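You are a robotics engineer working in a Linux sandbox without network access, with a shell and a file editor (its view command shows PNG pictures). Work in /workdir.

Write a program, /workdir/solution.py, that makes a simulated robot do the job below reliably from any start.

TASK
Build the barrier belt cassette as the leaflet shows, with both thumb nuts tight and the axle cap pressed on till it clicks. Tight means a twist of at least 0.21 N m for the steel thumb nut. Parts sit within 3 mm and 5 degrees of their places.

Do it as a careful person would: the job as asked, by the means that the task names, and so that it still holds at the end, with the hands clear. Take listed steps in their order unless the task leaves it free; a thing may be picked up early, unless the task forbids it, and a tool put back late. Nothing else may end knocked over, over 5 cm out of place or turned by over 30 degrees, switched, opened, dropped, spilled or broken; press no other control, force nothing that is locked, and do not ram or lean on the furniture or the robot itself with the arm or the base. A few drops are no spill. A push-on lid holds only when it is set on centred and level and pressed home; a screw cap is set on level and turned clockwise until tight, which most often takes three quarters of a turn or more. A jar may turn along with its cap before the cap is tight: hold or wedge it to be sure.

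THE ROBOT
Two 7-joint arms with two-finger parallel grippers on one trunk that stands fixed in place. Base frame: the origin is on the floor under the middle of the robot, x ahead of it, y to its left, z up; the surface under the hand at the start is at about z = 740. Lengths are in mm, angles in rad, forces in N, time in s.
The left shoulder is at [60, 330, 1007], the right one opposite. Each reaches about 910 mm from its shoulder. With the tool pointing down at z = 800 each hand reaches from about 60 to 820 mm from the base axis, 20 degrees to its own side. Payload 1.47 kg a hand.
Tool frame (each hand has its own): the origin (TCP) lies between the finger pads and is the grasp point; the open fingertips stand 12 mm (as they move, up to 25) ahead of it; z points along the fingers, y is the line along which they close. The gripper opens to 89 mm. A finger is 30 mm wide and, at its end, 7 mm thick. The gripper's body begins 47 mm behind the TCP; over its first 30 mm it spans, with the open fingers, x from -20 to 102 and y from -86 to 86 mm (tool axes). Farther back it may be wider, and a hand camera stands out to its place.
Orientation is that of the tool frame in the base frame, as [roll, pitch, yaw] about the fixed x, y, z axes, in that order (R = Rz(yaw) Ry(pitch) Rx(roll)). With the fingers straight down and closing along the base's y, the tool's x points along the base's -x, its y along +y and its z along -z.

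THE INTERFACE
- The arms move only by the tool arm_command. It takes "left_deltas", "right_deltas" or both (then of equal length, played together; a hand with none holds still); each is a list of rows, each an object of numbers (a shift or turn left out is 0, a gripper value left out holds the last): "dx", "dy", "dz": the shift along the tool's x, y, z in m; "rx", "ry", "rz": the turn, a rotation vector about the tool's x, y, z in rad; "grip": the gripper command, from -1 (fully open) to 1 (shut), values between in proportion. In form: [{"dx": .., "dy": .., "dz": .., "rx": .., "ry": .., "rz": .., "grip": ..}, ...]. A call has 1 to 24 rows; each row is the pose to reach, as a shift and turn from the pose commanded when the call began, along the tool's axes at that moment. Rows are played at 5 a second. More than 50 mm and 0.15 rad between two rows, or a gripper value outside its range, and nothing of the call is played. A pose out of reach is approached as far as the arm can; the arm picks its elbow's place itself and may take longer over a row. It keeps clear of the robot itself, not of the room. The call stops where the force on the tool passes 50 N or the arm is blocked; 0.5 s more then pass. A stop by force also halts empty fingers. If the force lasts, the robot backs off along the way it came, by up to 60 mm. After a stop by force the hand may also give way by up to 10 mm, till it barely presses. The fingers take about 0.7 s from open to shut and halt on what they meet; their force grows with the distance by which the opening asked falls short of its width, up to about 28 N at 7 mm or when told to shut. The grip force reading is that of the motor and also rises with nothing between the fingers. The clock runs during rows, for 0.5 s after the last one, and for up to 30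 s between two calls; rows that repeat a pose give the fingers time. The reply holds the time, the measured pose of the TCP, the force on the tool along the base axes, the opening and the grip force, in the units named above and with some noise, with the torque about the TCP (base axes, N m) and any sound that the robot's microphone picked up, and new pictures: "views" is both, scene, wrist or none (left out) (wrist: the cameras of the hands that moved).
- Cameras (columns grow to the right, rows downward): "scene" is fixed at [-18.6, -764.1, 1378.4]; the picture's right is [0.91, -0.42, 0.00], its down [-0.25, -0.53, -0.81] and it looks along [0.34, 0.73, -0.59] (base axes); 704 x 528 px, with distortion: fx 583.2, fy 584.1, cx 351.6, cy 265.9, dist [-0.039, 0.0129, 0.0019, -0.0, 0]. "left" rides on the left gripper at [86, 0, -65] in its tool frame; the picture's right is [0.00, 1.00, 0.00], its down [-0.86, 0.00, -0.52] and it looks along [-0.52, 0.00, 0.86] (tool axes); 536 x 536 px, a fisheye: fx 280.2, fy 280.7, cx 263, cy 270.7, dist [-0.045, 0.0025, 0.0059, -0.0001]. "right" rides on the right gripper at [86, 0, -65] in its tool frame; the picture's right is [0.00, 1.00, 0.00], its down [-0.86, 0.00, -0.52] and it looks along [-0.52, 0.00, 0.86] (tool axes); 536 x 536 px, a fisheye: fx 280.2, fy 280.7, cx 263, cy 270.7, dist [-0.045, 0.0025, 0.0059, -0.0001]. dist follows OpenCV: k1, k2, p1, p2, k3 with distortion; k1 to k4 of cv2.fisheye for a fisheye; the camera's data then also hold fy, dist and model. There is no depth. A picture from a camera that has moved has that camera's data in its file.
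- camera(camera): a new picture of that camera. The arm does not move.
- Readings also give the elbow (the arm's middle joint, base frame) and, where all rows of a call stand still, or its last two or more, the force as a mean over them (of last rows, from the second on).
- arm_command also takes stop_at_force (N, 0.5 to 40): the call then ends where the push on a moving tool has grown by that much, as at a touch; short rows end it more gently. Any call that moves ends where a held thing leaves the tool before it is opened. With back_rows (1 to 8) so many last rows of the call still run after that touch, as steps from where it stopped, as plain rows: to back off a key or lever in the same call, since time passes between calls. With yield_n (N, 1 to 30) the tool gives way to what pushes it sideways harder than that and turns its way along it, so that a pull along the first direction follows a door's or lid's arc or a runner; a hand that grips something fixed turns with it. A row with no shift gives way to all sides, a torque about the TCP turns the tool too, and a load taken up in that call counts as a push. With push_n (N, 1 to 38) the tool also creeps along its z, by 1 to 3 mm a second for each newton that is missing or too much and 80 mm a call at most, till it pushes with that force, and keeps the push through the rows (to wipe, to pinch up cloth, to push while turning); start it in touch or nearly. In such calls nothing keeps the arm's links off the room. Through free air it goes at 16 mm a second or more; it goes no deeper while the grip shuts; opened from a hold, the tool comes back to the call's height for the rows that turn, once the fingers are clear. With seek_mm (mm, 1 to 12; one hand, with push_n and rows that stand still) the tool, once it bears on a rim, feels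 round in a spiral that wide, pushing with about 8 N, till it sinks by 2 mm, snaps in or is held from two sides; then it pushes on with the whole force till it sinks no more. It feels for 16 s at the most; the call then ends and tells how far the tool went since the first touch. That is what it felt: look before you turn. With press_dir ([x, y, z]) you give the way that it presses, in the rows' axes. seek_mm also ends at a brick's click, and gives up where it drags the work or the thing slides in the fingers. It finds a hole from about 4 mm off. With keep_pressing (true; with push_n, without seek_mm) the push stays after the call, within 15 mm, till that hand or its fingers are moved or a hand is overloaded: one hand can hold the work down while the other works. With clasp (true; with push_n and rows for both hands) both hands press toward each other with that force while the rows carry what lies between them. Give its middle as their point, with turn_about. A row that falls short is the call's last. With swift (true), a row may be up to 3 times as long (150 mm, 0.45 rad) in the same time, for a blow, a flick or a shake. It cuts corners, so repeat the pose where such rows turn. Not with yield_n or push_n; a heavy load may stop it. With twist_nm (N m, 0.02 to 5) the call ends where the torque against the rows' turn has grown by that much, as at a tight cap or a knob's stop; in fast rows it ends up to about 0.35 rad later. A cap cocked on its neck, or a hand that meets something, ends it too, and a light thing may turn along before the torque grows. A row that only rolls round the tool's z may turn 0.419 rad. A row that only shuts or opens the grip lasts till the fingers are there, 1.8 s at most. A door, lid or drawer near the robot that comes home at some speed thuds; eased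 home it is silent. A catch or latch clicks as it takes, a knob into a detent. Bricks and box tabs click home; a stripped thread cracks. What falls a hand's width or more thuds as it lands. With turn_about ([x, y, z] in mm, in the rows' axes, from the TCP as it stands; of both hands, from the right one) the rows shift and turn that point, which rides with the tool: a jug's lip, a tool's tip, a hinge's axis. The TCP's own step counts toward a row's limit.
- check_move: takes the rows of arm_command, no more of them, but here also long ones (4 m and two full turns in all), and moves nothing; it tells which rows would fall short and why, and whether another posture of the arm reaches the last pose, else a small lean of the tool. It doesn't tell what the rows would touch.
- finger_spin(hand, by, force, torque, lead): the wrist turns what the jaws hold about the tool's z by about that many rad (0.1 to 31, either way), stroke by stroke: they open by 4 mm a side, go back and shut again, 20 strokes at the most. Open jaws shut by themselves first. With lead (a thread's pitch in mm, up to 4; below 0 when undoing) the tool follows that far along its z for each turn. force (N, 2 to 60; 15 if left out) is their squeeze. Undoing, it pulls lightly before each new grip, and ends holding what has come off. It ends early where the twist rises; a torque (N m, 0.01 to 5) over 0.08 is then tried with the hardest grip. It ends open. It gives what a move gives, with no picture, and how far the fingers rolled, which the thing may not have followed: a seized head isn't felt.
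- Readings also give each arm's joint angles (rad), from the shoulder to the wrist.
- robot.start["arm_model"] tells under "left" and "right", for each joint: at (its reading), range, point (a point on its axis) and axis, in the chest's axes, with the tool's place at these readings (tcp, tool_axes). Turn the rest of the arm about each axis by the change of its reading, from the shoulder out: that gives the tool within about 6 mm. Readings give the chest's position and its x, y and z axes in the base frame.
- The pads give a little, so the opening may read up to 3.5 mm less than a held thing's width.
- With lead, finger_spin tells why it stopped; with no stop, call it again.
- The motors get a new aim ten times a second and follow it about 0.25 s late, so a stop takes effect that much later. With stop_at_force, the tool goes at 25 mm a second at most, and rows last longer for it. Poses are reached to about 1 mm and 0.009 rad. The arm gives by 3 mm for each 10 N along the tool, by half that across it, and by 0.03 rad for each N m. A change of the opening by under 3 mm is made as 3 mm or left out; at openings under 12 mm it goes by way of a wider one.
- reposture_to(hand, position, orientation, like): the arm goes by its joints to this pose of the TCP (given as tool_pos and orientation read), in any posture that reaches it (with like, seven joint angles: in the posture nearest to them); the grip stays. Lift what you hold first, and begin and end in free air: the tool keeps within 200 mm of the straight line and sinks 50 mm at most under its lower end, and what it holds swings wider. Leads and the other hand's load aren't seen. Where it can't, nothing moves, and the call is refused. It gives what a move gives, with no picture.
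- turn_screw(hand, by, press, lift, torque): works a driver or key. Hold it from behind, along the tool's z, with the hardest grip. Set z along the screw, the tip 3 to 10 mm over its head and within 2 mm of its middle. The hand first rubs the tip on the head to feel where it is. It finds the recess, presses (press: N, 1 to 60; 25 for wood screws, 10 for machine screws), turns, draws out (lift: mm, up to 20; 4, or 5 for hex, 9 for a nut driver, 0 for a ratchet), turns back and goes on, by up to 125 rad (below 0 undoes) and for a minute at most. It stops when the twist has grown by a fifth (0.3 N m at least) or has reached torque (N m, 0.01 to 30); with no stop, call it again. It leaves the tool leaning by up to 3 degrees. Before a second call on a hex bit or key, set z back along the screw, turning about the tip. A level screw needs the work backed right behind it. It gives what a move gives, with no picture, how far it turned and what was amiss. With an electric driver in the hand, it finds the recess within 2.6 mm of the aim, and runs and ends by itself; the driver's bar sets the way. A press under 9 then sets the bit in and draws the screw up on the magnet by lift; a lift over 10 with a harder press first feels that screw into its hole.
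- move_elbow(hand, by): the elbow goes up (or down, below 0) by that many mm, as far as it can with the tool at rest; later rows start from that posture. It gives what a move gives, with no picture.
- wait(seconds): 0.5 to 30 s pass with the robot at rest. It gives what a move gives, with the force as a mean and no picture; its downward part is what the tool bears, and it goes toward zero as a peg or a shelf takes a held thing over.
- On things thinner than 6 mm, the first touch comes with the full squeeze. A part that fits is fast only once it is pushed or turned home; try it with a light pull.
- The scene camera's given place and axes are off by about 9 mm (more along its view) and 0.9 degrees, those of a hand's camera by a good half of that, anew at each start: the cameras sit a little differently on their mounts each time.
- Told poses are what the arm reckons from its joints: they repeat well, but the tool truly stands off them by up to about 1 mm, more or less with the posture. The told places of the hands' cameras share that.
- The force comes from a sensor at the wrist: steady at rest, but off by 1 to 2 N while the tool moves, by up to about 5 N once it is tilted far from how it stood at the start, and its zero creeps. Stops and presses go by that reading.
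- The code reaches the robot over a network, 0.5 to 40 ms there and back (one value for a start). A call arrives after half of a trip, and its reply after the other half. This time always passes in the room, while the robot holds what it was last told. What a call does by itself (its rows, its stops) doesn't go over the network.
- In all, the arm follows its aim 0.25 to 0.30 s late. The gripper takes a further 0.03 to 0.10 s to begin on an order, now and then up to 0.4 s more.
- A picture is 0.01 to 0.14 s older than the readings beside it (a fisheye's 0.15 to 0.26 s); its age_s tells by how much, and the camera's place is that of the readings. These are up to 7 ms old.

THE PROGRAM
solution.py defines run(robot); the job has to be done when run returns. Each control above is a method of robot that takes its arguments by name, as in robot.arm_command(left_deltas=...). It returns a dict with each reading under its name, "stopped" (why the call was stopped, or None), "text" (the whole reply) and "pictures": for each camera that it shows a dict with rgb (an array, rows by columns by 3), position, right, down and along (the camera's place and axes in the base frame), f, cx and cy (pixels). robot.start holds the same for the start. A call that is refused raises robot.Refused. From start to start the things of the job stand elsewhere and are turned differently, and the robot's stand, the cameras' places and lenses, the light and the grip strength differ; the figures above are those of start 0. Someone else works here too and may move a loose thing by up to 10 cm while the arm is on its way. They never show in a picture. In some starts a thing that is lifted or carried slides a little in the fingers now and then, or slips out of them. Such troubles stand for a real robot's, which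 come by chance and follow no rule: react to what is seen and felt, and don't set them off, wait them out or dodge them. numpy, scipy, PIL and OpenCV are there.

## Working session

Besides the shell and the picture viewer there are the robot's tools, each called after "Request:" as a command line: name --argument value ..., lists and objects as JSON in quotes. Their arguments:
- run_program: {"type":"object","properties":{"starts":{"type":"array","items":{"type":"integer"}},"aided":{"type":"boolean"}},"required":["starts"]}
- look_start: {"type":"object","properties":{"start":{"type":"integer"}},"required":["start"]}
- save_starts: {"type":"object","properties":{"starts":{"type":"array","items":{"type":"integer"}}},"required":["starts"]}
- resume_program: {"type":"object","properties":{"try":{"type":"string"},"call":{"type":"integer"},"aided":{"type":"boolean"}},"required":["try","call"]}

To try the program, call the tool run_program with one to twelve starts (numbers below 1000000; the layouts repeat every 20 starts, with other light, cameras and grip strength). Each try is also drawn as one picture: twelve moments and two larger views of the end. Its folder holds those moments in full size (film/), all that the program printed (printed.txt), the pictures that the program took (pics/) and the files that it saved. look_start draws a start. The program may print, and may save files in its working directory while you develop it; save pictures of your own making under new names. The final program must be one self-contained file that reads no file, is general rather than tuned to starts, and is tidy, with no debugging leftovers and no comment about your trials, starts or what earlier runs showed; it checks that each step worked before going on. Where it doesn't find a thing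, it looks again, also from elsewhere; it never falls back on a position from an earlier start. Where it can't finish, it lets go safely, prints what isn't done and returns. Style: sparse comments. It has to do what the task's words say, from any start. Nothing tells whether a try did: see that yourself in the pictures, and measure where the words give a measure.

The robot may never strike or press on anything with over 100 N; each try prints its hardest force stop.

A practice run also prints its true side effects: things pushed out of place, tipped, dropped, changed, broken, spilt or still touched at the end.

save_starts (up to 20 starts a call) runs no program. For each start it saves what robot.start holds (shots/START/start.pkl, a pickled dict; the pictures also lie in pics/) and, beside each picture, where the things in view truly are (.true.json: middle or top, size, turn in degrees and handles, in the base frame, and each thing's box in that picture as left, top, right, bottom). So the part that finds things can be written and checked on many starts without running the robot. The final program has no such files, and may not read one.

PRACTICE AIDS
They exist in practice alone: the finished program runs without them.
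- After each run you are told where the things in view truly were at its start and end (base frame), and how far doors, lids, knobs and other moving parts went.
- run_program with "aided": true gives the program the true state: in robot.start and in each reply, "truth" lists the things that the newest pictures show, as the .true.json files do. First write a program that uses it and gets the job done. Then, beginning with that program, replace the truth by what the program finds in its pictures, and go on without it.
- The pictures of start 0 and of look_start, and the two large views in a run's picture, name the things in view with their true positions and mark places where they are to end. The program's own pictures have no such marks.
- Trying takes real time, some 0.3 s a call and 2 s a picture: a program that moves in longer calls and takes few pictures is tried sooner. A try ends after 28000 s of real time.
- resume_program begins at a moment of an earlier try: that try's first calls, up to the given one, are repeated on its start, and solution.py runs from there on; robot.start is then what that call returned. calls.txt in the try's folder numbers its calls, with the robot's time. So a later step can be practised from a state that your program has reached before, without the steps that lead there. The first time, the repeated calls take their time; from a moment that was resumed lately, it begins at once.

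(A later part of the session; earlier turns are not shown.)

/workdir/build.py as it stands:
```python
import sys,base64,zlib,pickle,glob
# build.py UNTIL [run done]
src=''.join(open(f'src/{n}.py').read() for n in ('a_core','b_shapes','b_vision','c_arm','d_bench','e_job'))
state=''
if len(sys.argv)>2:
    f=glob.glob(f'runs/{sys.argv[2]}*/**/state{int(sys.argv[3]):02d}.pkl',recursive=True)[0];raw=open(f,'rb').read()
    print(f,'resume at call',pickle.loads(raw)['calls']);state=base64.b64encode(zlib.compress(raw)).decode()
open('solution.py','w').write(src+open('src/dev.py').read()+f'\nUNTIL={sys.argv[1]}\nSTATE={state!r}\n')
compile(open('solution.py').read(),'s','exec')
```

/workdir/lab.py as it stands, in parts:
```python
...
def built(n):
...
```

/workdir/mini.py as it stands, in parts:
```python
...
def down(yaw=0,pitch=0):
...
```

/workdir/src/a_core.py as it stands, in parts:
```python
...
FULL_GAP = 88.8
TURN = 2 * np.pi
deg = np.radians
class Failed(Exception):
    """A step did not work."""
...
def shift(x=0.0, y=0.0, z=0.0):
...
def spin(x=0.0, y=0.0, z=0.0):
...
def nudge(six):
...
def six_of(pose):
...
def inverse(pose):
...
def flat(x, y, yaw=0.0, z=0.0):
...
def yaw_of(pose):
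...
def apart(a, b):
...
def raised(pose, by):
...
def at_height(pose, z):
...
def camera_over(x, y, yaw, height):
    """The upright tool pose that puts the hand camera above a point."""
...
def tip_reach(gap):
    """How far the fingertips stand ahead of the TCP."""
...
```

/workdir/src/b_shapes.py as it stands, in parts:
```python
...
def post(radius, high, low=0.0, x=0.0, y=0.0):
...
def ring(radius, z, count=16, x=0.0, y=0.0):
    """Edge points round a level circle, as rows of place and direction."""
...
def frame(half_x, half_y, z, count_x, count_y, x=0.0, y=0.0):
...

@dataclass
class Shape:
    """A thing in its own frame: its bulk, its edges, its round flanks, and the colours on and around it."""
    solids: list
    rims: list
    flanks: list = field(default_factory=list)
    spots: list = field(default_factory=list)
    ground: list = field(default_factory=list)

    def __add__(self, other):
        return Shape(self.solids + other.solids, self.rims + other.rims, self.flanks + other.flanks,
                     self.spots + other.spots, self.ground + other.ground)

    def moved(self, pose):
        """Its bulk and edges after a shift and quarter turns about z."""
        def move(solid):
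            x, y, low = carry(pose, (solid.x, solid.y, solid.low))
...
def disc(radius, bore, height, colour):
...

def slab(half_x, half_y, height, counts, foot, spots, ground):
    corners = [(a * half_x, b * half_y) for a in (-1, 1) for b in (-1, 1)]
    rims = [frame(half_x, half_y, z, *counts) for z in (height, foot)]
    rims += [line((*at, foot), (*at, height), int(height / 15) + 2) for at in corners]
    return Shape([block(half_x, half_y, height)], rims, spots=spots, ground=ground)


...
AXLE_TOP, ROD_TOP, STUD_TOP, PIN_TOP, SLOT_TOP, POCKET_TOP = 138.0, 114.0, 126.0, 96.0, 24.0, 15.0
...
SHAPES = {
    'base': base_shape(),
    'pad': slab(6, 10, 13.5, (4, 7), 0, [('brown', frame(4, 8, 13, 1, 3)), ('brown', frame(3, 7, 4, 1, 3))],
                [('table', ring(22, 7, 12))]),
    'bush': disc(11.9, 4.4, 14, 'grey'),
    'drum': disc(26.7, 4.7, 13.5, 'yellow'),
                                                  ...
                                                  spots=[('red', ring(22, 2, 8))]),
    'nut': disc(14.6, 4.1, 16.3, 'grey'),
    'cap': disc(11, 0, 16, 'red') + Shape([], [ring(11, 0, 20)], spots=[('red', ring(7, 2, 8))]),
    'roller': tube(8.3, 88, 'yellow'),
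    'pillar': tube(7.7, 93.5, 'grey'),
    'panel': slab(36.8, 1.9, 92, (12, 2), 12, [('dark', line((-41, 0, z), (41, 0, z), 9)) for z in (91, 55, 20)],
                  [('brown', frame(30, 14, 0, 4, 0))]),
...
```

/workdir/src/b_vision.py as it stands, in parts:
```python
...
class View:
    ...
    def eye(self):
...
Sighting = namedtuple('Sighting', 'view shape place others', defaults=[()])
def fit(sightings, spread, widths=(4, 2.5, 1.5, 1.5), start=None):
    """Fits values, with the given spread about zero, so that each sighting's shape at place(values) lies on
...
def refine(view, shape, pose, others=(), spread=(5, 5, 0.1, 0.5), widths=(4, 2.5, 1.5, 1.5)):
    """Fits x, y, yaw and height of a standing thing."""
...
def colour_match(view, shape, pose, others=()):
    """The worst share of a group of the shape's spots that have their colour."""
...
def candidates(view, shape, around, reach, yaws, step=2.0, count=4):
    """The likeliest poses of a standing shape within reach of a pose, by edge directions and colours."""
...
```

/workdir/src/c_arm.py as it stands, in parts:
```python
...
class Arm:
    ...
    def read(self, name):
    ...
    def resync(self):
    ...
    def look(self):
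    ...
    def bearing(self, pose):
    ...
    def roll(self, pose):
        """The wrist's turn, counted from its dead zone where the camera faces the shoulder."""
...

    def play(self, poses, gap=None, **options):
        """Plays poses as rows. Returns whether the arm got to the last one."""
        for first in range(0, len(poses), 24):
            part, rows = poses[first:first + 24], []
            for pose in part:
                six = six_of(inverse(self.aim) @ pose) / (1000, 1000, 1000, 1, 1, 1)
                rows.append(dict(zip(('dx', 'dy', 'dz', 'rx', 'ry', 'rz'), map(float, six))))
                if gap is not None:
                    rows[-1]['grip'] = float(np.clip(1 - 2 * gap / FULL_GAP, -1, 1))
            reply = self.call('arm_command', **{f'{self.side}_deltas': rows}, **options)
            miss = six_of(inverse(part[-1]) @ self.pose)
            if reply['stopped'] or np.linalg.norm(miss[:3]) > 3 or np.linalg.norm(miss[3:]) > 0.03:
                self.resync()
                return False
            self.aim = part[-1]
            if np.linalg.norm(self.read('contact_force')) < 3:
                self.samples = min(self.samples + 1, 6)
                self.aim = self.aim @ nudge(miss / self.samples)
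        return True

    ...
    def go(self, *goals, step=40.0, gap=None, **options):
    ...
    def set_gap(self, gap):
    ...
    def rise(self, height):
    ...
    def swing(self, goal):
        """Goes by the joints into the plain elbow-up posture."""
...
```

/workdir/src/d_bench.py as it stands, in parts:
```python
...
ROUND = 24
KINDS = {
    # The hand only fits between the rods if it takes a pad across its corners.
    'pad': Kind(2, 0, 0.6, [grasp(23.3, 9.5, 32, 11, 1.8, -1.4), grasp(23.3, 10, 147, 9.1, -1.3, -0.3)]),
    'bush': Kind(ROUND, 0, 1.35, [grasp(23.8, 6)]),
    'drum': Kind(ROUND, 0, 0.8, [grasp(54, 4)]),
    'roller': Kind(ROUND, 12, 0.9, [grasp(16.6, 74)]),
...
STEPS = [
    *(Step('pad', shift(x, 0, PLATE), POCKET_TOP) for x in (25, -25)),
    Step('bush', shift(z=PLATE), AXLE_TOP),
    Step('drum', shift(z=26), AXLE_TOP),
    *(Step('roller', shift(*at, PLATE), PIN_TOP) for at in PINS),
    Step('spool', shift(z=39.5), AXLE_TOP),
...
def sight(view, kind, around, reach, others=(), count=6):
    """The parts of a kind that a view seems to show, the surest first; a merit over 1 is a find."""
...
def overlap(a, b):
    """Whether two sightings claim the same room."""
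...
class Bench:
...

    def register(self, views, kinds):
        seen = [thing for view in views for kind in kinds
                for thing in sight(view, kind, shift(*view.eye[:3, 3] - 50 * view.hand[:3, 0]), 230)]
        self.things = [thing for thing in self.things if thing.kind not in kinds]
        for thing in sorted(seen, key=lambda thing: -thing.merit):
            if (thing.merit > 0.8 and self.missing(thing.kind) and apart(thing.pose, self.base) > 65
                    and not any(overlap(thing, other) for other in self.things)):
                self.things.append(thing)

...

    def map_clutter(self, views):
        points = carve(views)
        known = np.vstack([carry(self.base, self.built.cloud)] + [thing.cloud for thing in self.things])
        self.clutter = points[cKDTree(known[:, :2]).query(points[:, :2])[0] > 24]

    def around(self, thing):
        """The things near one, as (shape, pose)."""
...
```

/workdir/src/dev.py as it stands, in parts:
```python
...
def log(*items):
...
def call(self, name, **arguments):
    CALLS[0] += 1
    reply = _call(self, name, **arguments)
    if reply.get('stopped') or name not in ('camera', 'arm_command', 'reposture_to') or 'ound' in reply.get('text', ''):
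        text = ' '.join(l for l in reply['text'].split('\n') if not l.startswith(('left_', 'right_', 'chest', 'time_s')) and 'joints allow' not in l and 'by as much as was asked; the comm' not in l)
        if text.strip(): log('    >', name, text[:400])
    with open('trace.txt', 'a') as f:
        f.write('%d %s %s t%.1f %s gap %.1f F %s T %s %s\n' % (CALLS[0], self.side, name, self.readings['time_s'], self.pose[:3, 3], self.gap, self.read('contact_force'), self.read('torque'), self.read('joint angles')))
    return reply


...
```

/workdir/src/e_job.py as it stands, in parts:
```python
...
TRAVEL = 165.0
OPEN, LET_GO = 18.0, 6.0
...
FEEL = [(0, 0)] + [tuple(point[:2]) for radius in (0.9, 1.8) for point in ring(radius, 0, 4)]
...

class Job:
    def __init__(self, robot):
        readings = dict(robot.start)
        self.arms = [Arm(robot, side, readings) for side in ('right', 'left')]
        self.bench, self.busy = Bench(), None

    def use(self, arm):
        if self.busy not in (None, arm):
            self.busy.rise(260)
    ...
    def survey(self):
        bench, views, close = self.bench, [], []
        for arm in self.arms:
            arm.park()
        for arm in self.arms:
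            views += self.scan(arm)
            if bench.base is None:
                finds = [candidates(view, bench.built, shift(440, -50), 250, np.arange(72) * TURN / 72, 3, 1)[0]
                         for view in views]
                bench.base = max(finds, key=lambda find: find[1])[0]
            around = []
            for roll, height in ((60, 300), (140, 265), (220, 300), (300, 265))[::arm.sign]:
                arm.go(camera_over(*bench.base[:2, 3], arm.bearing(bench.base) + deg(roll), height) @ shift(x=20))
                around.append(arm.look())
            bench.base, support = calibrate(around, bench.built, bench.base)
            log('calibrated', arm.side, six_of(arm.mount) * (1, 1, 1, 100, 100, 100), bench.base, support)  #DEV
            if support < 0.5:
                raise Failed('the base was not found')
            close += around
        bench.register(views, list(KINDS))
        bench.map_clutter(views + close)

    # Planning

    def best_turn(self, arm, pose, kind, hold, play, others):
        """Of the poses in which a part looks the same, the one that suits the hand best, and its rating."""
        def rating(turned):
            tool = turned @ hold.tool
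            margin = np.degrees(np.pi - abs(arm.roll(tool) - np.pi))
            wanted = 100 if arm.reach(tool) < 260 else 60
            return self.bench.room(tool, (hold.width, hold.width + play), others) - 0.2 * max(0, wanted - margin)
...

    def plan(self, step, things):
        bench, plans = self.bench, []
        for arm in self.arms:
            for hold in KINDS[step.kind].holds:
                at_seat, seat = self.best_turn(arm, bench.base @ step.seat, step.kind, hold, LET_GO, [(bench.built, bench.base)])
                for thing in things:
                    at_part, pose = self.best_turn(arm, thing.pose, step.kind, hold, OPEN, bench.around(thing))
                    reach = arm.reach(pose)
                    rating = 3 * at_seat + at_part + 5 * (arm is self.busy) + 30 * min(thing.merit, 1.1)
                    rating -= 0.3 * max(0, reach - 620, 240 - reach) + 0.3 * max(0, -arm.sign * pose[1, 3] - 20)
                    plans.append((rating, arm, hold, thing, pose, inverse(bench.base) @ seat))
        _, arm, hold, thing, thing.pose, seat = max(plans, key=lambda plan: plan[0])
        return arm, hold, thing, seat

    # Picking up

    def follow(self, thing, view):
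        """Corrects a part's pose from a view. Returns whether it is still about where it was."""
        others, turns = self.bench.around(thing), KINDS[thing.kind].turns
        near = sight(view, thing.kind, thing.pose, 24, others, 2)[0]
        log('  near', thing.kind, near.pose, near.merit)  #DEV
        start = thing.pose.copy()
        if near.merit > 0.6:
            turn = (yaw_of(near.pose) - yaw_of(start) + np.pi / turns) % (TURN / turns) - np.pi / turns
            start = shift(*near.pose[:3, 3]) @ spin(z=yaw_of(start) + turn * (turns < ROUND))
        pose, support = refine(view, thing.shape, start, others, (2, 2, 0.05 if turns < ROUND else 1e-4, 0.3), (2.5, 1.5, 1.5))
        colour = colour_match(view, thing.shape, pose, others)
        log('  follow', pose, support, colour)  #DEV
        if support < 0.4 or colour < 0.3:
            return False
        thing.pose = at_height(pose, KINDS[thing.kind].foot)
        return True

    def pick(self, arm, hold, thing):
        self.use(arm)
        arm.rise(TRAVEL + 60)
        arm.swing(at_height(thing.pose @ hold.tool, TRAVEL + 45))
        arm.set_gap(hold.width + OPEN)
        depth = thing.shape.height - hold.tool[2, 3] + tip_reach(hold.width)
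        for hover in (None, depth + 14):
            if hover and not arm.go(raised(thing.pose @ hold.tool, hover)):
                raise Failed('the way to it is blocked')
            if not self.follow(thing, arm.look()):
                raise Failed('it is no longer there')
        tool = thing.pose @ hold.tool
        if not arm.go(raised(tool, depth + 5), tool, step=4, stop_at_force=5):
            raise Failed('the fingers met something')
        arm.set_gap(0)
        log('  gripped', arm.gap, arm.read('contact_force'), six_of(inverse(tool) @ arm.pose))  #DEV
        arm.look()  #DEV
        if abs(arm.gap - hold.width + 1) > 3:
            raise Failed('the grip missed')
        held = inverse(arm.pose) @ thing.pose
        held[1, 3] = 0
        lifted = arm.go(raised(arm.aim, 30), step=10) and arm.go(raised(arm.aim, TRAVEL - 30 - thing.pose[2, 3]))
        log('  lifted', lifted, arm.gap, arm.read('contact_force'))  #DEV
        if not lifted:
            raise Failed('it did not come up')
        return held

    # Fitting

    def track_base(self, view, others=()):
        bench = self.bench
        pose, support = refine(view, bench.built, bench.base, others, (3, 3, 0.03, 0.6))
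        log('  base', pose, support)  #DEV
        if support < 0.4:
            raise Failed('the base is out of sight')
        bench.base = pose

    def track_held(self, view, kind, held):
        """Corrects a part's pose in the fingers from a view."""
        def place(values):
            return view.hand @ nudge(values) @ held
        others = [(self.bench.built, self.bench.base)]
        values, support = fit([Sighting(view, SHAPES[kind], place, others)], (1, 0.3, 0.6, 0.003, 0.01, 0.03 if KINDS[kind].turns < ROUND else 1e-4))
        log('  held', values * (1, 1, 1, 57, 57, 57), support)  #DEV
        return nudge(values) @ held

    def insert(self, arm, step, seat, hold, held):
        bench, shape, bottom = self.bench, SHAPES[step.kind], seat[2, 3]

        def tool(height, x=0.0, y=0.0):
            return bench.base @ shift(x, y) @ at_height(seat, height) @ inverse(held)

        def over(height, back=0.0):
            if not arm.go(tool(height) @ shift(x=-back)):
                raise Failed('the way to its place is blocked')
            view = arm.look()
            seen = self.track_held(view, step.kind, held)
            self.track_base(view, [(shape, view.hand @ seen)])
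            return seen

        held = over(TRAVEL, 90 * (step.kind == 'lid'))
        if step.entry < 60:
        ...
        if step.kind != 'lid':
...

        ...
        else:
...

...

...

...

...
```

View /workdir/v/c1.png

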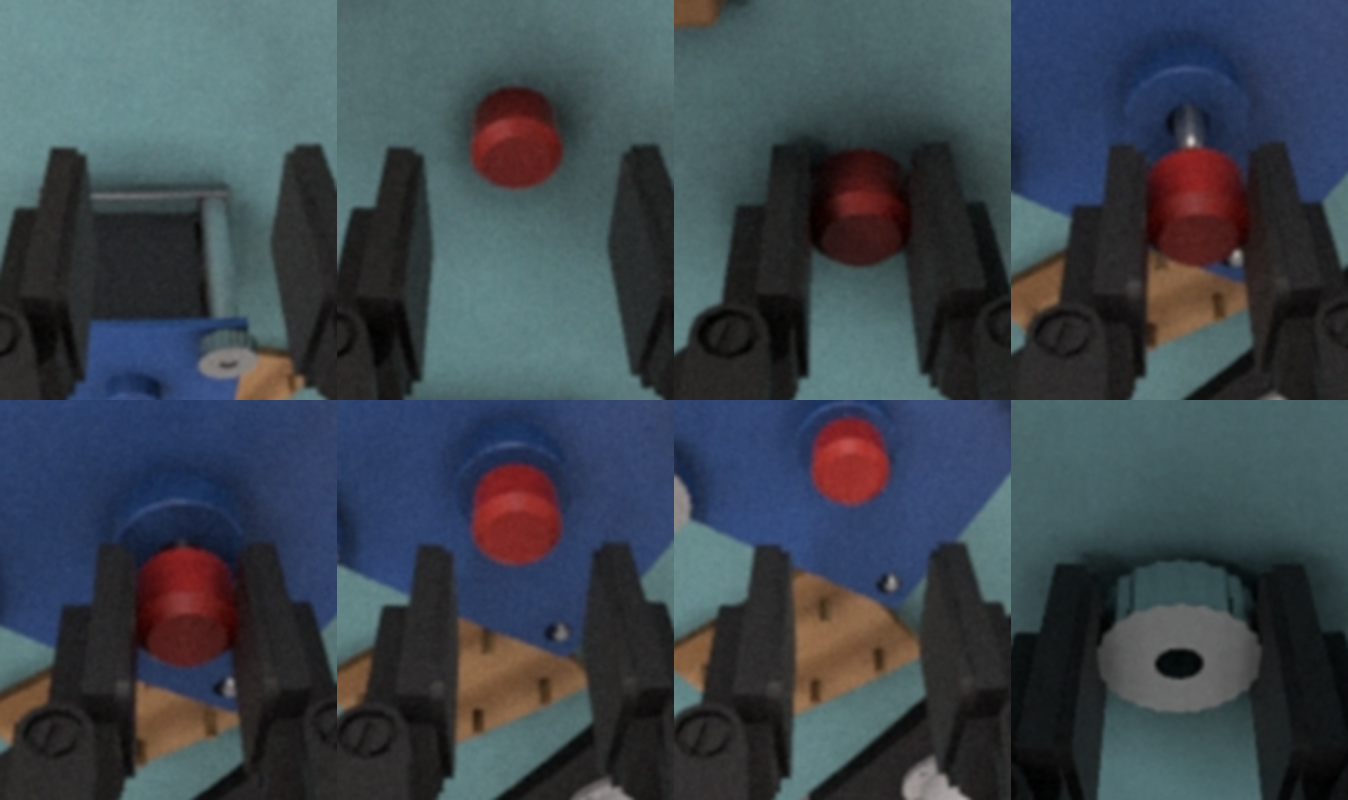

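```bash
cd /workdir && python3 - <<'E'
s=open('src/b_shapes.py').read()
s=s.replace("""    'cap': disc(11, 0, 16, 'red') + Shape([], [ring(11, 0, 20)], spots=[('red', ring(7, 2, 8))]),""",
"""    'cap': disc(10.8, 0, 15, 'red') + Shape([post(8.3, 17)], [ring(10.8, 0, 20)], spots=[('red', ring(7, 2, 8))]),""")
s=s.replace("disc(14.6, 4.1, 16.3","disc(14.5, 4.1, 16.6")
s=s.replace("""def slab(half_x, half_y, height, counts, foot, spots, ground):
    corners = [(a * half_x, b * half_y) for a in (-1, 1) for b in (-1, 1)]
    rims = [frame(half_x, half_y, z, *counts) for z in (height, foot)]
""","""def slab(half_x, half_y, height, counts, foot, spots, ground):
    \"\"\"A box that stands sunk up to the height of its foot.\"\"\"
    corners = [(a * half_x, b * half_y) for a in (-1, 1) for b in (-1, 1)]
    rims = [frame(half_x, half_y, height, *counts), frame(half_x, half_y, foot, counts[0], 0 if foot else counts[1])]
""")
s=s.replace("slab(36.8, 1.9, 92, (12, 2), 12,","slab(36.7, 1.9, 92, (12, 5), 12,")
s+="""HELD_SHAPES = {**SHAPES, 'panel': SHAPES['panel'] + Shape([], [frame(36.7, 1.9, 0, 0, 7)])}
"""
open('src/b_shapes.py','w').write(s)

s=open('src/d_bench.py').read()
a=s.index("    def register(");b=s.index("    def map_clutter")
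s=s[:a]+'''    def register(self, views):
        """Takes in the parts that views show; what they should have shown and don't ranks last."""
        seen = []
        for view in views:
            middle = shift(*view.eye[:3, 3] - 50 * view.hand[:3, 0])
            for thing in self.things:
                thing.merit = min(thing.merit, 0.8) if apart(thing.pose, middle) < 160 else thing.merit
            for kind in {step.kind for step in self.todo}:
                seen += [thing for thing in sight(view, kind, middle, 230) if thing.merit > 0.8]
        ranked, self.things = sorted(seen + self.things, key=lambda thing: -thing.merit), []
        for thing in ranked:
            if (len(self.stock(thing.kind)) < sum(step.kind == thing.kind for step in self.todo)
                    and apart(thing.pose, self.base) > 65 and not any(overlap(thing, other) for other in self.things)):
                self.things.append(thing)

    def stock(self, kind):
        return [thing for thing in self.things if thing.kind == kind]

'''+s[b:]
s+='''
    def follow(self, thing, view):
        """Corrects a part's pose from a view. Returns whether it is still about where it was."""
        others, turns = self.around(thing), KINDS[thing.kind].turns
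        near = sight(view, thing.kind, thing.pose, 24, others, 2)[0].pose
        turn = (yaw_of(near) - yaw_of(thing.pose) + np.pi / turns) % (TURN / turns) - np.pi / turns
        starts = thing.pose, shift(*near[:3, 3]) @ spin(z=yaw_of(thing.pose) + turn * (turns < ROUND))
        spread = 3, 3, 0.05 if turns < ROUND else 1e-4, 0.3
        pose, support = max((refine(view, thing.shape, start, others, spread) for start in starts), key=lambda found: found[1])
        colour = colour_match(view, thing.shape, pose, others)
        log('  follow', pose, support, colour)  #DEV
        if support < 0.45 or colour < 0.3:
            return False
        thing.pose = at_height(pose, KINDS[thing.kind].foot)
        return True

    def follow_base(self, view, others=()):
        """Corrects the base's pose from a view. Returns whether it was seen."""
        pose, support = refine(view, self.built, self.base, others, (3, 3, 0.03, 0.6))
        if support < 0.5:
            log('  base?', pose, support)  #DEV
            yaws = yaw_of(self.base) + deg(np.arange(-44, 45, 4))
            pose = candidates(view, self.built, self.base, 120, yaws, count=1)[0][0]
            pose, support = refine(view, self.built, pose, others, (3, 3, 0.05, 0.6))
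        if support < 0.5:
            return False
        bare = Shape(self.built.solids, SHAPES['base'].rims, SHAPES['base'].flanks)
        self.base, own = refine(view, bare, pose, others, (1, 1, 0.01, 0.3), (1.5, 1.5))
        log('  base', pose, support, self.base, own)  #DEV
        return True

    def follow_held(self, view, kind, held):
        """A part's pose in the fingers, from a view. It can slide and turn between them, but not leave their middle."""
        def attempt(start):
            def place(values):
                return view.hand @ nudge(values) @ held
            sighting = Sighting(view, HELD_SHAPES[kind], place, [(self.built, self.base)])
            values, support = fit([sighting], (1.2, 0.5, 0.6, 0.003, 0.01, twist), start=start)
            return values, support[0]

        twist = 0.03 if kind in ('pad', 'lid') else 0.003
        values, support = attempt(np.zeros(6))
        log('  held', values * (1, 1, 1, 57, 57, 57), support)  #DEV
        return nudge(values * (1, 0, 1, 0, 1, kind != 'panel')) @ held
'''
open('src/d_bench.py','w').write(s)

s=open('src/c_arm.py').read()
s=s.replace('''    def play(self''','''    def rolled(self, pose, roll):
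        """The pose, turned about the upright to a roll."""
        return shift(*pose[:3, 3]) @ spin(z=roll - self.roll(pose)) @ shift(*-pose[:3, 3]) @ pose

    def play(self''')
open('src/c_arm.py','w').write(s)

s=open('src/e_job.py').read()
s=s[:s.index("    # Picking up")]
s=s.replace("bench.register(views, list(KINDS))","bench.register(views)")
s=s.replace("def plan(self, step, things):","def plan(self, step):").replace("for thing in things:","for thing in bench.stock(step.kind):")
s=s.replace("        return arm, hold, thing, seat\n","        return Move(arm, step, hold, thing, seat)\n")
s=s.replace("class Job:",'''@dataclass
class Move:
    """One part on its way: seat is in the base's frame, held is the part's pose in the tool's."""
    arm: Arm
    step: Step
    hold: Hold
    thing: Thing
    seat: np.ndarray
    held: np.ndarray = None

    @property
    def holding(self):
        return self.held is not None and abs(self.arm.gap - self.hold.width) < 2.5


class Job:''')
s=s.replace("    # Planning",'''    def look_over(self, arm, pose):
        self.use(arm)
        arm.rise(260)
        arm.swing(camera_over(*pose[:2, 3], arm.bearing(pose) - arm.sign * TURN / 4, 375))
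        arm.set_gap(FULL_GAP)
        view = arm.look()
        self.bench.follow_base(view)
        self.bench.register([view])
        log('  looked over', [(thing.kind, thing.pose[:2, 3].round(), round(float(thing.merit), 1)) for thing in self.bench.things if apart(thing.pose, pose) < 200])  #DEV

    # Planning''')
s+='''    # Picking up

    def pick(self, move):
        arm, hold, thing = move.arm, move.hold, move.thing
        self.use(arm)
        arm.rise(TRAVEL + 45)
        arm.swing(at_height(thing.pose @ hold.tool, TRAVEL + 45))
        arm.set_gap(hold.width + OPEN)
        reach_in = thing.shape.height - hold.tool[2, 3] + tip_reach(hold.width)
        if not self.bench.follow(thing, arm.look()):
            raise Failed('it is no longer there')
        if not arm.go(raised(thing.pose @ hold.tool, reach_in + 14)):
            raise Failed('the way to it is blocked')
        if not self.bench.follow(thing, arm.look()):
            raise Failed('it is no longer there')
        tool = thing.pose @ hold.tool
        if not arm.go(raised(tool, reach_in + 5), tool, step=4, stop_at_force=5):
            raise Failed('the fingers met something')
        arm.set_gap(0)
        move.held = nudge(six_of(inverse(arm.pose) @ tool) * (1, 0, 1, 0, 1, 0)) @ inverse(hold.tool)
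        log('  gripped', arm.gap, arm.read('contact_force'))  #DEV
        if not move.holding:
            raise Failed('the grip missed')
        lifted = arm.go(raised(arm.aim, 30), step=10) and arm.go(raised(tool, TRAVEL - thing.pose[2, 3]))
        if not (lifted and move.holding):
            raise Failed('it did not come up')

    # Fitting

    def over_seat(self, move, height, x=0.0, y=0.0):
        return self.bench.base @ shift(x, y) @ at_height(move.seat, height) @ inverse(move.held)

    def level(self, move):
        """The height of the held part's foot."""
        return (inverse(self.bench.base) @ move.arm.pose @ move.held)[2, 3]

    def take_aim(self, move):
        """Looks straight down on the cassette, with the part held beside it."""
        arm, bench, kind = move.arm, self.bench, move.step.kind
        goal = self.over_seat(move, TRAVEL)
        spot = goal.copy()
        spot[:2, 3] = (flat(*bench.base[:2, 3], yaw_of(goal)) @ shift(x=95 if kind == 'lid' else 80))[:2, 3]
        if not arm.go(arm.rolled(spot, arm.roll(goal))) or not move.holding:
            raise Failed('it did not get to the cassette')
        view = arm.look()
        move.held = bench.follow_held(view, kind, move.held)
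        if not bench.follow_base(view, [(SHAPES[kind], view.hand @ move.held)]):
            raise Failed('the base is out of sight')

    def lower(self, move):
        """Sets the part on its rod or into its slot, feeling round if it sticks, and lets it down."""
        arm, (kind, seat, entry) = move.arm, move.step
        clear = max(entry + 4, AXLE_TOP + 6)
        if not (arm.go(self.over_seat(move, TRAVEL), self.over_seat(move, clear))
                and arm.go(self.over_seat(move, entry + 4), step=5, stop_at_force=5)):
            raise Failed('the way down is blocked')
        inside = max(entry - {'nut': 2, 'cap': 2}.get(kind, 7), seat[2, 3] + 0.5)
        for x, y in FEEL:
            arm.go(self.over_seat(move, entry + 3, x, y))
            free = arm.go(self.over_seat(move, min(inside, entry - 4), x, y), step=1.5, stop_at_force=7)
            log('  enter', x, y, free, self.level(move), arm.pose[:3, :3].T @ arm.read('contact_force'), arm.read('torque'))  #DEV
            if not move.holding:
                raise Failed('it slipped')
            if self.level(move) < inside + 1.2:
                break
        else:
            raise Failed('it does not go in')
        if kind in ('pad', 'nut', 'cap'):
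            return
        # The palm must stay above the axle, so the lowest rings slide the rest of the way.
        bottom = max(seat[2, 3] - 2, AXLE_TOP + 5 - 47 - move.hold.tool[2, 3] if kind in ('bush', 'drum') else 0)
        free = arm.go(self.over_seat(move, min(bottom + 6, inside), x, y), step=5, stop_at_force=9) and \\
            arm.go(self.over_seat(move, bottom, x, y), step=1.5, stop_at_force=6)
        log('  lowered', free, self.level(move), bottom, arm.pose[:3, :3].T @ arm.read('contact_force'))  #DEV
        if self.level(move) > bottom + 4.5:
            raise Failed('it sticks on the way down')

    def tighten(self, move):
        arm = move.arm
        for _ in range(6):
            reply = arm.call('finger_spin', hand=arm.side, by=31, force=15, torque=0.27, lead=1.25)
            arm.resync()
            log('  spun', inverse(self.bench.base) @ arm.pose @ move.held, arm.gap)  #DEV
            if 'torque asked' in reply['text']:
                return
        raise Failed('it does not get tight')

    def press(self, move):
        arm = move.arm
        arm.set_gap(move.hold.width + LET_GO)
        arm.go(raised(arm.aim, 20))
        arm.set_gap(0)
        arm.go(raised(arm.aim, -25), step=2, stop_at_force=4)
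        log('  touch', arm.pose)  #DEV
        arm.play([arm.aim] * 14, push_n=38, yield_n=5)
        log('  pressed', arm.pose, arm.read('contact_force'))  #DEV
        arm.go(raised(arm.aim, 25))

    def let_go(self, move):
        arm = move.arm
        move.held = None
        arm.set_gap(max(arm.gap, move.hold.width + LET_GO))
        if not arm.go(at_height(arm.aim, max(AXLE_TOP + 45, arm.aim[2, 3] + 40)), step=5, stop_at_force=8):
            raise Failed('the hand caught on the cassette')

    def seated(self, step, view):
        bench, shape = self.bench, SHAPES[step.kind]
        bench.follow_base(view, [(shape, bench.base @ step.seat)])
        seat, others = bench.base @ step.seat, [(bench.built, bench.base)]
        pose, support = refine(view, shape, seat, others, (0.6, 0.6, 0.03, 2))
        colour = colour_match(view, Shape([], [], spots=shape.spots[:1]), pose, others)
        log('  seated', inverse(seat) @ pose, support, colour)  #DEV
        return support > 0.4 and colour > 0.4 and abs(pose[2, 3] - seat[2, 3]) < 4

    def fit_part(self, move):
        self.pick(move)
        self.take_aim(move)
        self.lower(move)
        if move.step.kind == 'nut':
            self.tighten(move)
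        if move.step.kind == 'cap':
            self.press(move)
        self.let_go(move)
        if not self.seated(move.step, move.arm.look()):
            raise Failed('it is not in its place')

    def do(self, step):
        bench = self.bench
        for _ in range(4):
            move = self.plan(step)
            log(len(STEPS) - len(bench.todo), step.kind, move.arm.side, move.thing.pose, 'rolls', np.degrees([move.arm.roll(move.thing.pose @ move.hold.tool), move.arm.roll(bench.base @ move.seat @ move.hold.tool)]), move.arm.readings['time_s'])  #DEV
            try:
                self.fit_part(move)
                break
            except Failed as trouble:
                log('  TROUBLE', trouble, move.arm.pose, move.arm.gap, move.arm.read('contact_force'))  #DEV
                move.arm.look()  #DEV
                if move.holding or str(trouble) not in ('it is no longer there', 'the fingers met something', 'the grip missed'):
                    if not move.holding:  #DEV
                        self.look_over(move.arm, move.arm.pose)  #DEV
                    raise
                move.arm.set_gap(move.hold.width + OPEN)
                bench.things.remove(move.thing)
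                self.look_over(move.arm, move.thing.pose)
        else:
            raise Failed('no more tries')
        bench.things.remove(move.thing)
        bench.built += SHAPES[step.kind].moved(step.seat)
        bench.todo.pop(0)
'''
open('src/e_job.py','w').write(s)
s=open('src/dev.py').read()
s=s.replace("if reply.get('stopped') or name not in ('camera', 'arm_command', 'reposture_to') or 'ound' in reply.get('text', ''):","if name != 'camera':")
s=s.replace("        if text.strip(): log('    >', name, text[:400])","        extra = {k: v for k, v in reply.items() if not k.startswith(('left_', 'right_', 'chest', 'time_s', 'text', 'pictures', 'stopped'))}\n        if text.strip() or extra: log('    >', name, text[:300], extra)")
open('src/dev.py','w').write(s)
E
python3 build.py 19
```

```text
(no output)
```

Request:
run_program --starts '[1,2,4,10]'

```text
start 1: the program ran to its end; ended at 126 s after 78 calls; force stops 0; side effects: bc pad0 is still touched; picture: runs/014_start1/film.png
truly, at the start (base frame, mm): cassette base middle [504.0, 40.0, 809.0], turned -166.0 degrees; nylon bush middle [239.0, -336.0, 747.0], turned 25.0 degrees; nylon bush middle [509.0, -246.0, 747.0], turned -115.0 degrees; spring drum middle [251.0, -124.0, 747.0], turned -134.0 degrees; red belt spool middle [356.0, 46.0, 765.0], turned 117.0 degrees; brake pad middle [308.0, -381.0, 747.0], turned -19.0 degrees; brake pad middle [549.0, -134.0, 747.0], turned -134.0 degrees; corner pillar middle [270.0, 281.0, 799.0], turned -104.0 degrees; corner pillar middle [256.0, 227.0, 799.0], turned -104.0 degrees; corner pillar middle [328.0, 266.0, 799.0], turned -104.0 degrees; corner pillar middle [315.0, 213.0, 799.0], turned -104.0 degrees; belt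 roller middle [243.0, 174.0, 796.0], turned -104.0 degrees; belt roller middle [301.0, 159.0, 796.0], turned -104.0 degrees; wall panel middle [378.0, -137.0, 798.0], turned 7.0 degrees; wall panel middle [385.0, -187.0, 798.0], turned 7.0 degrees; wall panel middle [391.0, -237.0, 798.0], turned 7.0 degrees
truly, at the end (base frame, mm): cassette base middle [504.0, 40.0, 809.0], turned -166.0 degrees; nylon bush middle [239.0, -336.0, 747.0], turned 25.0 degrees; nylon bush middle [509.0, -246.0, 747.0], turned -115.0 degrees; spring drum middle [251.0, -124.0, 747.0], turned -134.0 degrees; red belt spool middle [356.0, 46.0, 765.0], turned 117.0 degrees; brake pad middle [480.0, 37.0, 763.0], turned 9.0 degrees; brake pad middle [549.0, -134.0, 747.0], turned -134.0 degrees; corner pillar middle [270.0, 281.0, 799.0], turned -104.0 degrees; corner pillar middle [256.0, 227.0, 799.0], turned -104.0 degrees; corner pillar middle [328.0, 266.0, 799.0], turned -104.0 degrees; corner pillar middle [315.0, 213.0, 799.0], turned -104.0 degrees; belt roller middle [243.0, 174.0, 796.0], turned -104.0 degrees; belt roller middle [301.0, 159.0, 796.0], turned -104.0 degrees; wall panel middle [378.0, -137.0, 798.0], turned 7.0 degrees; wall panel middle [385.0, -187.0, 798.0], turned 7.0 degrees; wall panel middle [391.0, -237.0, 798.0], turned 7.0 degrees
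FAILED

start 2: the program ran to its end; ended at 150 s after 89 calls; force stops 0; side effects: bc base is still touched; bc pad0 is still touched; picture: runs/014_start2/film.png
truly, at the start (base frame, mm): cassette base middle [343.0, -160.0, 809.0], turned -63.0 degrees; nylon bush middle [337.0, -546.0, 747.0], turned -72.0 degrees; nylon bush middle [315.0, -468.0, 747.0], turned 20.0 degrees; spring drum middle [271.0, -351.0, 747.0], turned -9.0 degrees; red belt spool middle [498.0, -280.0, 765.0], turned -58.0 degrees; brake pad middle [310.0, -286.0, 747.0], turned -53.0 degrees; brake pad middle [477.0, -195.0, 747.0], turned 93.0 degrees; corner pillar middle [243.0, 101.0, 799.0], turned -94.0 degrees; corner pillar middle [240.0, 46.0, 799.0], turned -94.0 degrees; corner pillar middle [303.0, 97.0, 799.0], turned -94.0 degrees; corner pillar middle [300.0, 42.0, 799.0], turned -94.0 degrees; belt roller middle [236.0, -9.0, 796.0], turned -94.0 degrees; belt roller middle [296.0, -12.0, 796.0], turned -94.0 degrees; wall panel middle [439.0, -443.0, 798.0], turned 14.0 degrees; wall panel middle [450.0, -491.0, 798.0], turned 14.0 degrees; wall panel middle [462.0, -540.0, 798.0], turned 14.0 degrees
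truly, at the end (base frame, mm): cassette base middle [343.0, -160.0, 809.0], turned -63.0 degrees; nylon bush middle [337.0, -546.0, 747.0], turned -72.0 degrees; nylon bush middle [315.0, -468.0, 747.0], turned 20.0 degrees; spring drum middle [271.0, -351.0, 747.0], turned -9.0 degrees; red belt spool middle [498.0, -280.0, 765.0], turned -58.0 degrees; brake pad middle [331.0, -138.0, 791.0], turned 116.0 degrees; brake pad middle [354.0, -183.0, 759.0], turned 117.0 degrees; corner pillar middle [243.0, 101.0, 799.0], turned -94.0 degrees; corner pillar middle [240.0, 46.0, 799.0], turned -94.0 degrees; corner pillar middle [303.0, 97.0, 799.0], turned -94.0 degrees; corner pillar middle [300.0, 42.0, 799.0], turned -94.0 degrees; belt roller middle [236.0, -9.0, 796.0], turned -94.0 degrees; belt roller middle [296.0, -12.0, 796.0], turned -94.0 degrees; wall panel middle [439.0, -443.0, 798.0], turned 14.0 degrees; wall panel middle [450.0, -491.0, 798.0], turned 14.0 degrees; wall panel middle [462.0, -540.0, 798.0], turned 14.0 degrees
FAILED

start 4: the program ran to its end; ended at 220 s after 132 calls; force stops 0; side effects: none; picture: runs/014_start4/film.png
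truly, at the start (base frame, mm): cassette base middle [356.0, 41.0, 809.0], turned -88.0 degrees; nylon bush middle [471.0, -202.0, 747.0], turned 53.0 degrees; nylon bush middle [551.0, -28.0, 747.0], turned -161.0 degrees; spring drum middle [368.0, -141.0, 747.0], turned -120.0 degrees; red belt spool middle [477.0, 82.0, 765.0], turned 171.0 degrees; brake pad middle [261.0, -138.0, 747.0], turned 16.0 degrees; brake pad middle [212.0, -85.0, 747.0], turned -170.0 degrees; corner pillar middle [260.0, 267.0, 799.0], turned -88.0 degrees; corner pillar middle [261.0, 212.0, 799.0], turned -88.0 degrees; corner pillar middle [320.0, 269.0, 799.0], turned -88.0 degrees; corner pillar middle [321.0, 214.0, 799.0], turned -88.0 degrees; belt roller middle [263.0, 157.0, 796.0], turned -88.0 degrees; belt roller middle [323.0, 159.0, 796.0], turned -88.0 degrees; wall panel middle [353.0, -300.0, 798.0], turned 29.0 degrees; wall panel middle [377.0, -344.0, 798.0], turned 29.0 degrees; wall panel middle [401.0, -387.0, 798.0], turned 29.0 degrees
truly, at the end (base frame, mm): cassette base middle [356.0, 41.0, 809.0], turned -88.0 degrees; nylon bush middle [356.0, 41.0, 759.0], turned -120.0 degrees; nylon bush middle [551.0, -28.0, 747.0], turned -161.0 degrees; spring drum middle [360.0, -62.0, 747.0], turned -66.0 degrees; red belt spool middle [477.0, 82.0, 765.0], turned 171.0 degrees; brake pad middle [356.0, 16.0, 759.0], turned 92.0 degrees; brake pad middle [355.0, 65.0, 759.0], turned 92.0 degrees; corner pillar middle [260.0, 267.0, 799.0], turned -88.0 degrees; corner pillar middle [261.0, 212.0, 799.0], turned -88.0 degrees; corner pillar middle [320.0, 269.0, 799.0], turned -88.0 degrees; corner pillar middle [321.0, 214.0, 799.0], turned -88.0 degrees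; belt roller middle [263.0, 157.0, 796.0], turned -88.0 degrees; belt roller middle [323.0, 159.0, 796.0], turned -88.0 degrees; wall panel middle [353.0, -300.0, 798.0], turned 29.0 degrees; wall panel middle [377.0, -344.0, 798.0], turned 29.0 degrees; wall panel middle [401.0, -387.0, 798.0], turned 29.0 degrees
FAILED

start 10: the program ran to its end; ended at 124 s after 75 calls; force stops 0; side effects: none; picture: runs/014_start10/film.png
truly, at the start (base frame, mm): cassette base middle [388.0, 0.0, 809.0], turned -89.0 degrees; nylon bush middle [528.0, 57.0, 747.0], turned -3.0 degrees; nylon bush middle [503.0, 3.0, 747.0], turned -75.0 degrees; spring drum middle [251.0, 42.0, 747.0], turned 102.0 degrees; red belt spool middle [523.0, -148.0, 765.0], turned -79.0 degrees; brake pad middle [491.0, -67.0, 747.0], turned -74.0 degrees; brake pad middle [236.0, -286.0, 747.0], turned 31.0 degrees; corner pillar middle [249.0, 249.0, 799.0], turned -76.0 degrees; corner pillar middle [262.0, 196.0, 799.0], turned -76.0 degrees; corner pillar middle [307.0, 264.0, 799.0], turned -76.0 degrees; corner pillar middle [320.0, 211.0, 799.0], turned -76.0 degrees; belt roller middle [276.0, 143.0, 796.0], turned -76.0 degrees; belt roller middle [334.0, 157.0, 796.0], turned -76.0 degrees; wall panel middle [355.0, -310.0, 798.0], turned 23.0 degrees; wall panel middle [374.0, -356.0, 798.0], turned 23.0 degrees; wall panel middle [393.0, -402.0, 798.0], turned 23.0 degrees
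truly, at the end (base frame, mm): cassette base middle [388.0, 0.0, 809.0], turned -89.0 degrees; nylon bush middle [528.0, 57.0, 747.0], turned -3.0 degrees; nylon bush middle [503.0, 3.0, 747.0], turned -75.0 degrees; spring drum middle [251.0, 42.0, 747.0], turned 102.0 degrees; red belt spool middle [523.0, -148.0, 765.0], turned -79.0 degrees; brake pad middle [389.0, -25.0, 759.0], turned -90.0 degrees; brake pad middle [236.0, -286.0, 747.0], turned 31.0 degrees; corner pillar middle [249.0, 249.0, 799.0], turned -76.0 degrees; corner pillar middle [262.0, 196.0, 799.0], turned -76.0 degrees; corner pillar middle [307.0, 264.0, 799.0], turned -76.0 degrees; corner pillar middle [320.0, 211.0, 799.0], turned -76.0 degrees; belt roller middle [276.0, 143.0, 796.0], turned -76.0 degrees; belt roller middle [334.0, 157.0, 796.0], turned -76.0 degrees; wall panel middle [355.0, -310.0, 798.0], turned 23.0 degrees; wall panel middle [374.0, -356.0, 798.0], turned 23.0 degrees; wall panel middle [393.0, -402.0, 798.0], turned 23.0 degrees
FAILED
```

```bash
cd /workdir; ls; wc -l src/*.py; ls runs | tail -20; cat build.py
```

```text
base3.json
bench7.pkl
build.py
cal7.pkl
cand.pkl
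crop.py
fitlab.py
geo.py
he3.json
lab.py
m1.py
m2.py
m2b.py
m3.py
m4.json
m4.py
m5.json
m5.py
mini.py
pics
runs
sheet.py
shots
solution.py
src
start0
t1.py
t2.py
t3.py
t4.py
t5.py
t6.py
t7.py
t8.py
t9.py
top.py
truth20.json
v
   85 src/a_core.py
  190 src/b_shapes.py
  218 src/b_vision.py
  114 src/c_arm.py
  174 src/d_bench.py
   78 src/dev.py
   22 src/dev_gather.py
  259 src/e_job.py
 1140 total
007_start20
007_start21
007_start22
007_start23
007_start24
007_start25
007_start26
007_start27
007_start28
007_start29
008_start0
009_start0
010_start0
011_start0
012_start0
013_start0
014_start1
014_start10
014_start2
014_start4
import sys,base64,zlib,pickle,glob
# build.py UNTIL [run done]
src=''.join(open(f'src/{n}.py').read() for n in ('a_core','b_shapes','b_vision','c_arm','d_bench','e_job'))
state=''
if len(sys.argv)>2:
    f=glob.glob(f'runs/{sys.argv[2]}*/**/state{int(sys.argv[3]):02d}.pkl',recursive=True)[0];raw=open(f,'rb').read()
    print(f,'resume at call',pickle.loads(raw)['calls']);state=base64.b64encode(zlib.compress(raw)).decode()
open('solution.py','w').write(src+open('src/dev.py').read()+f'\nUNTIL={sys.argv[1]}\nSTATE={state!r}\n')
compile(open('solution.py').read(),'s','exec')
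```

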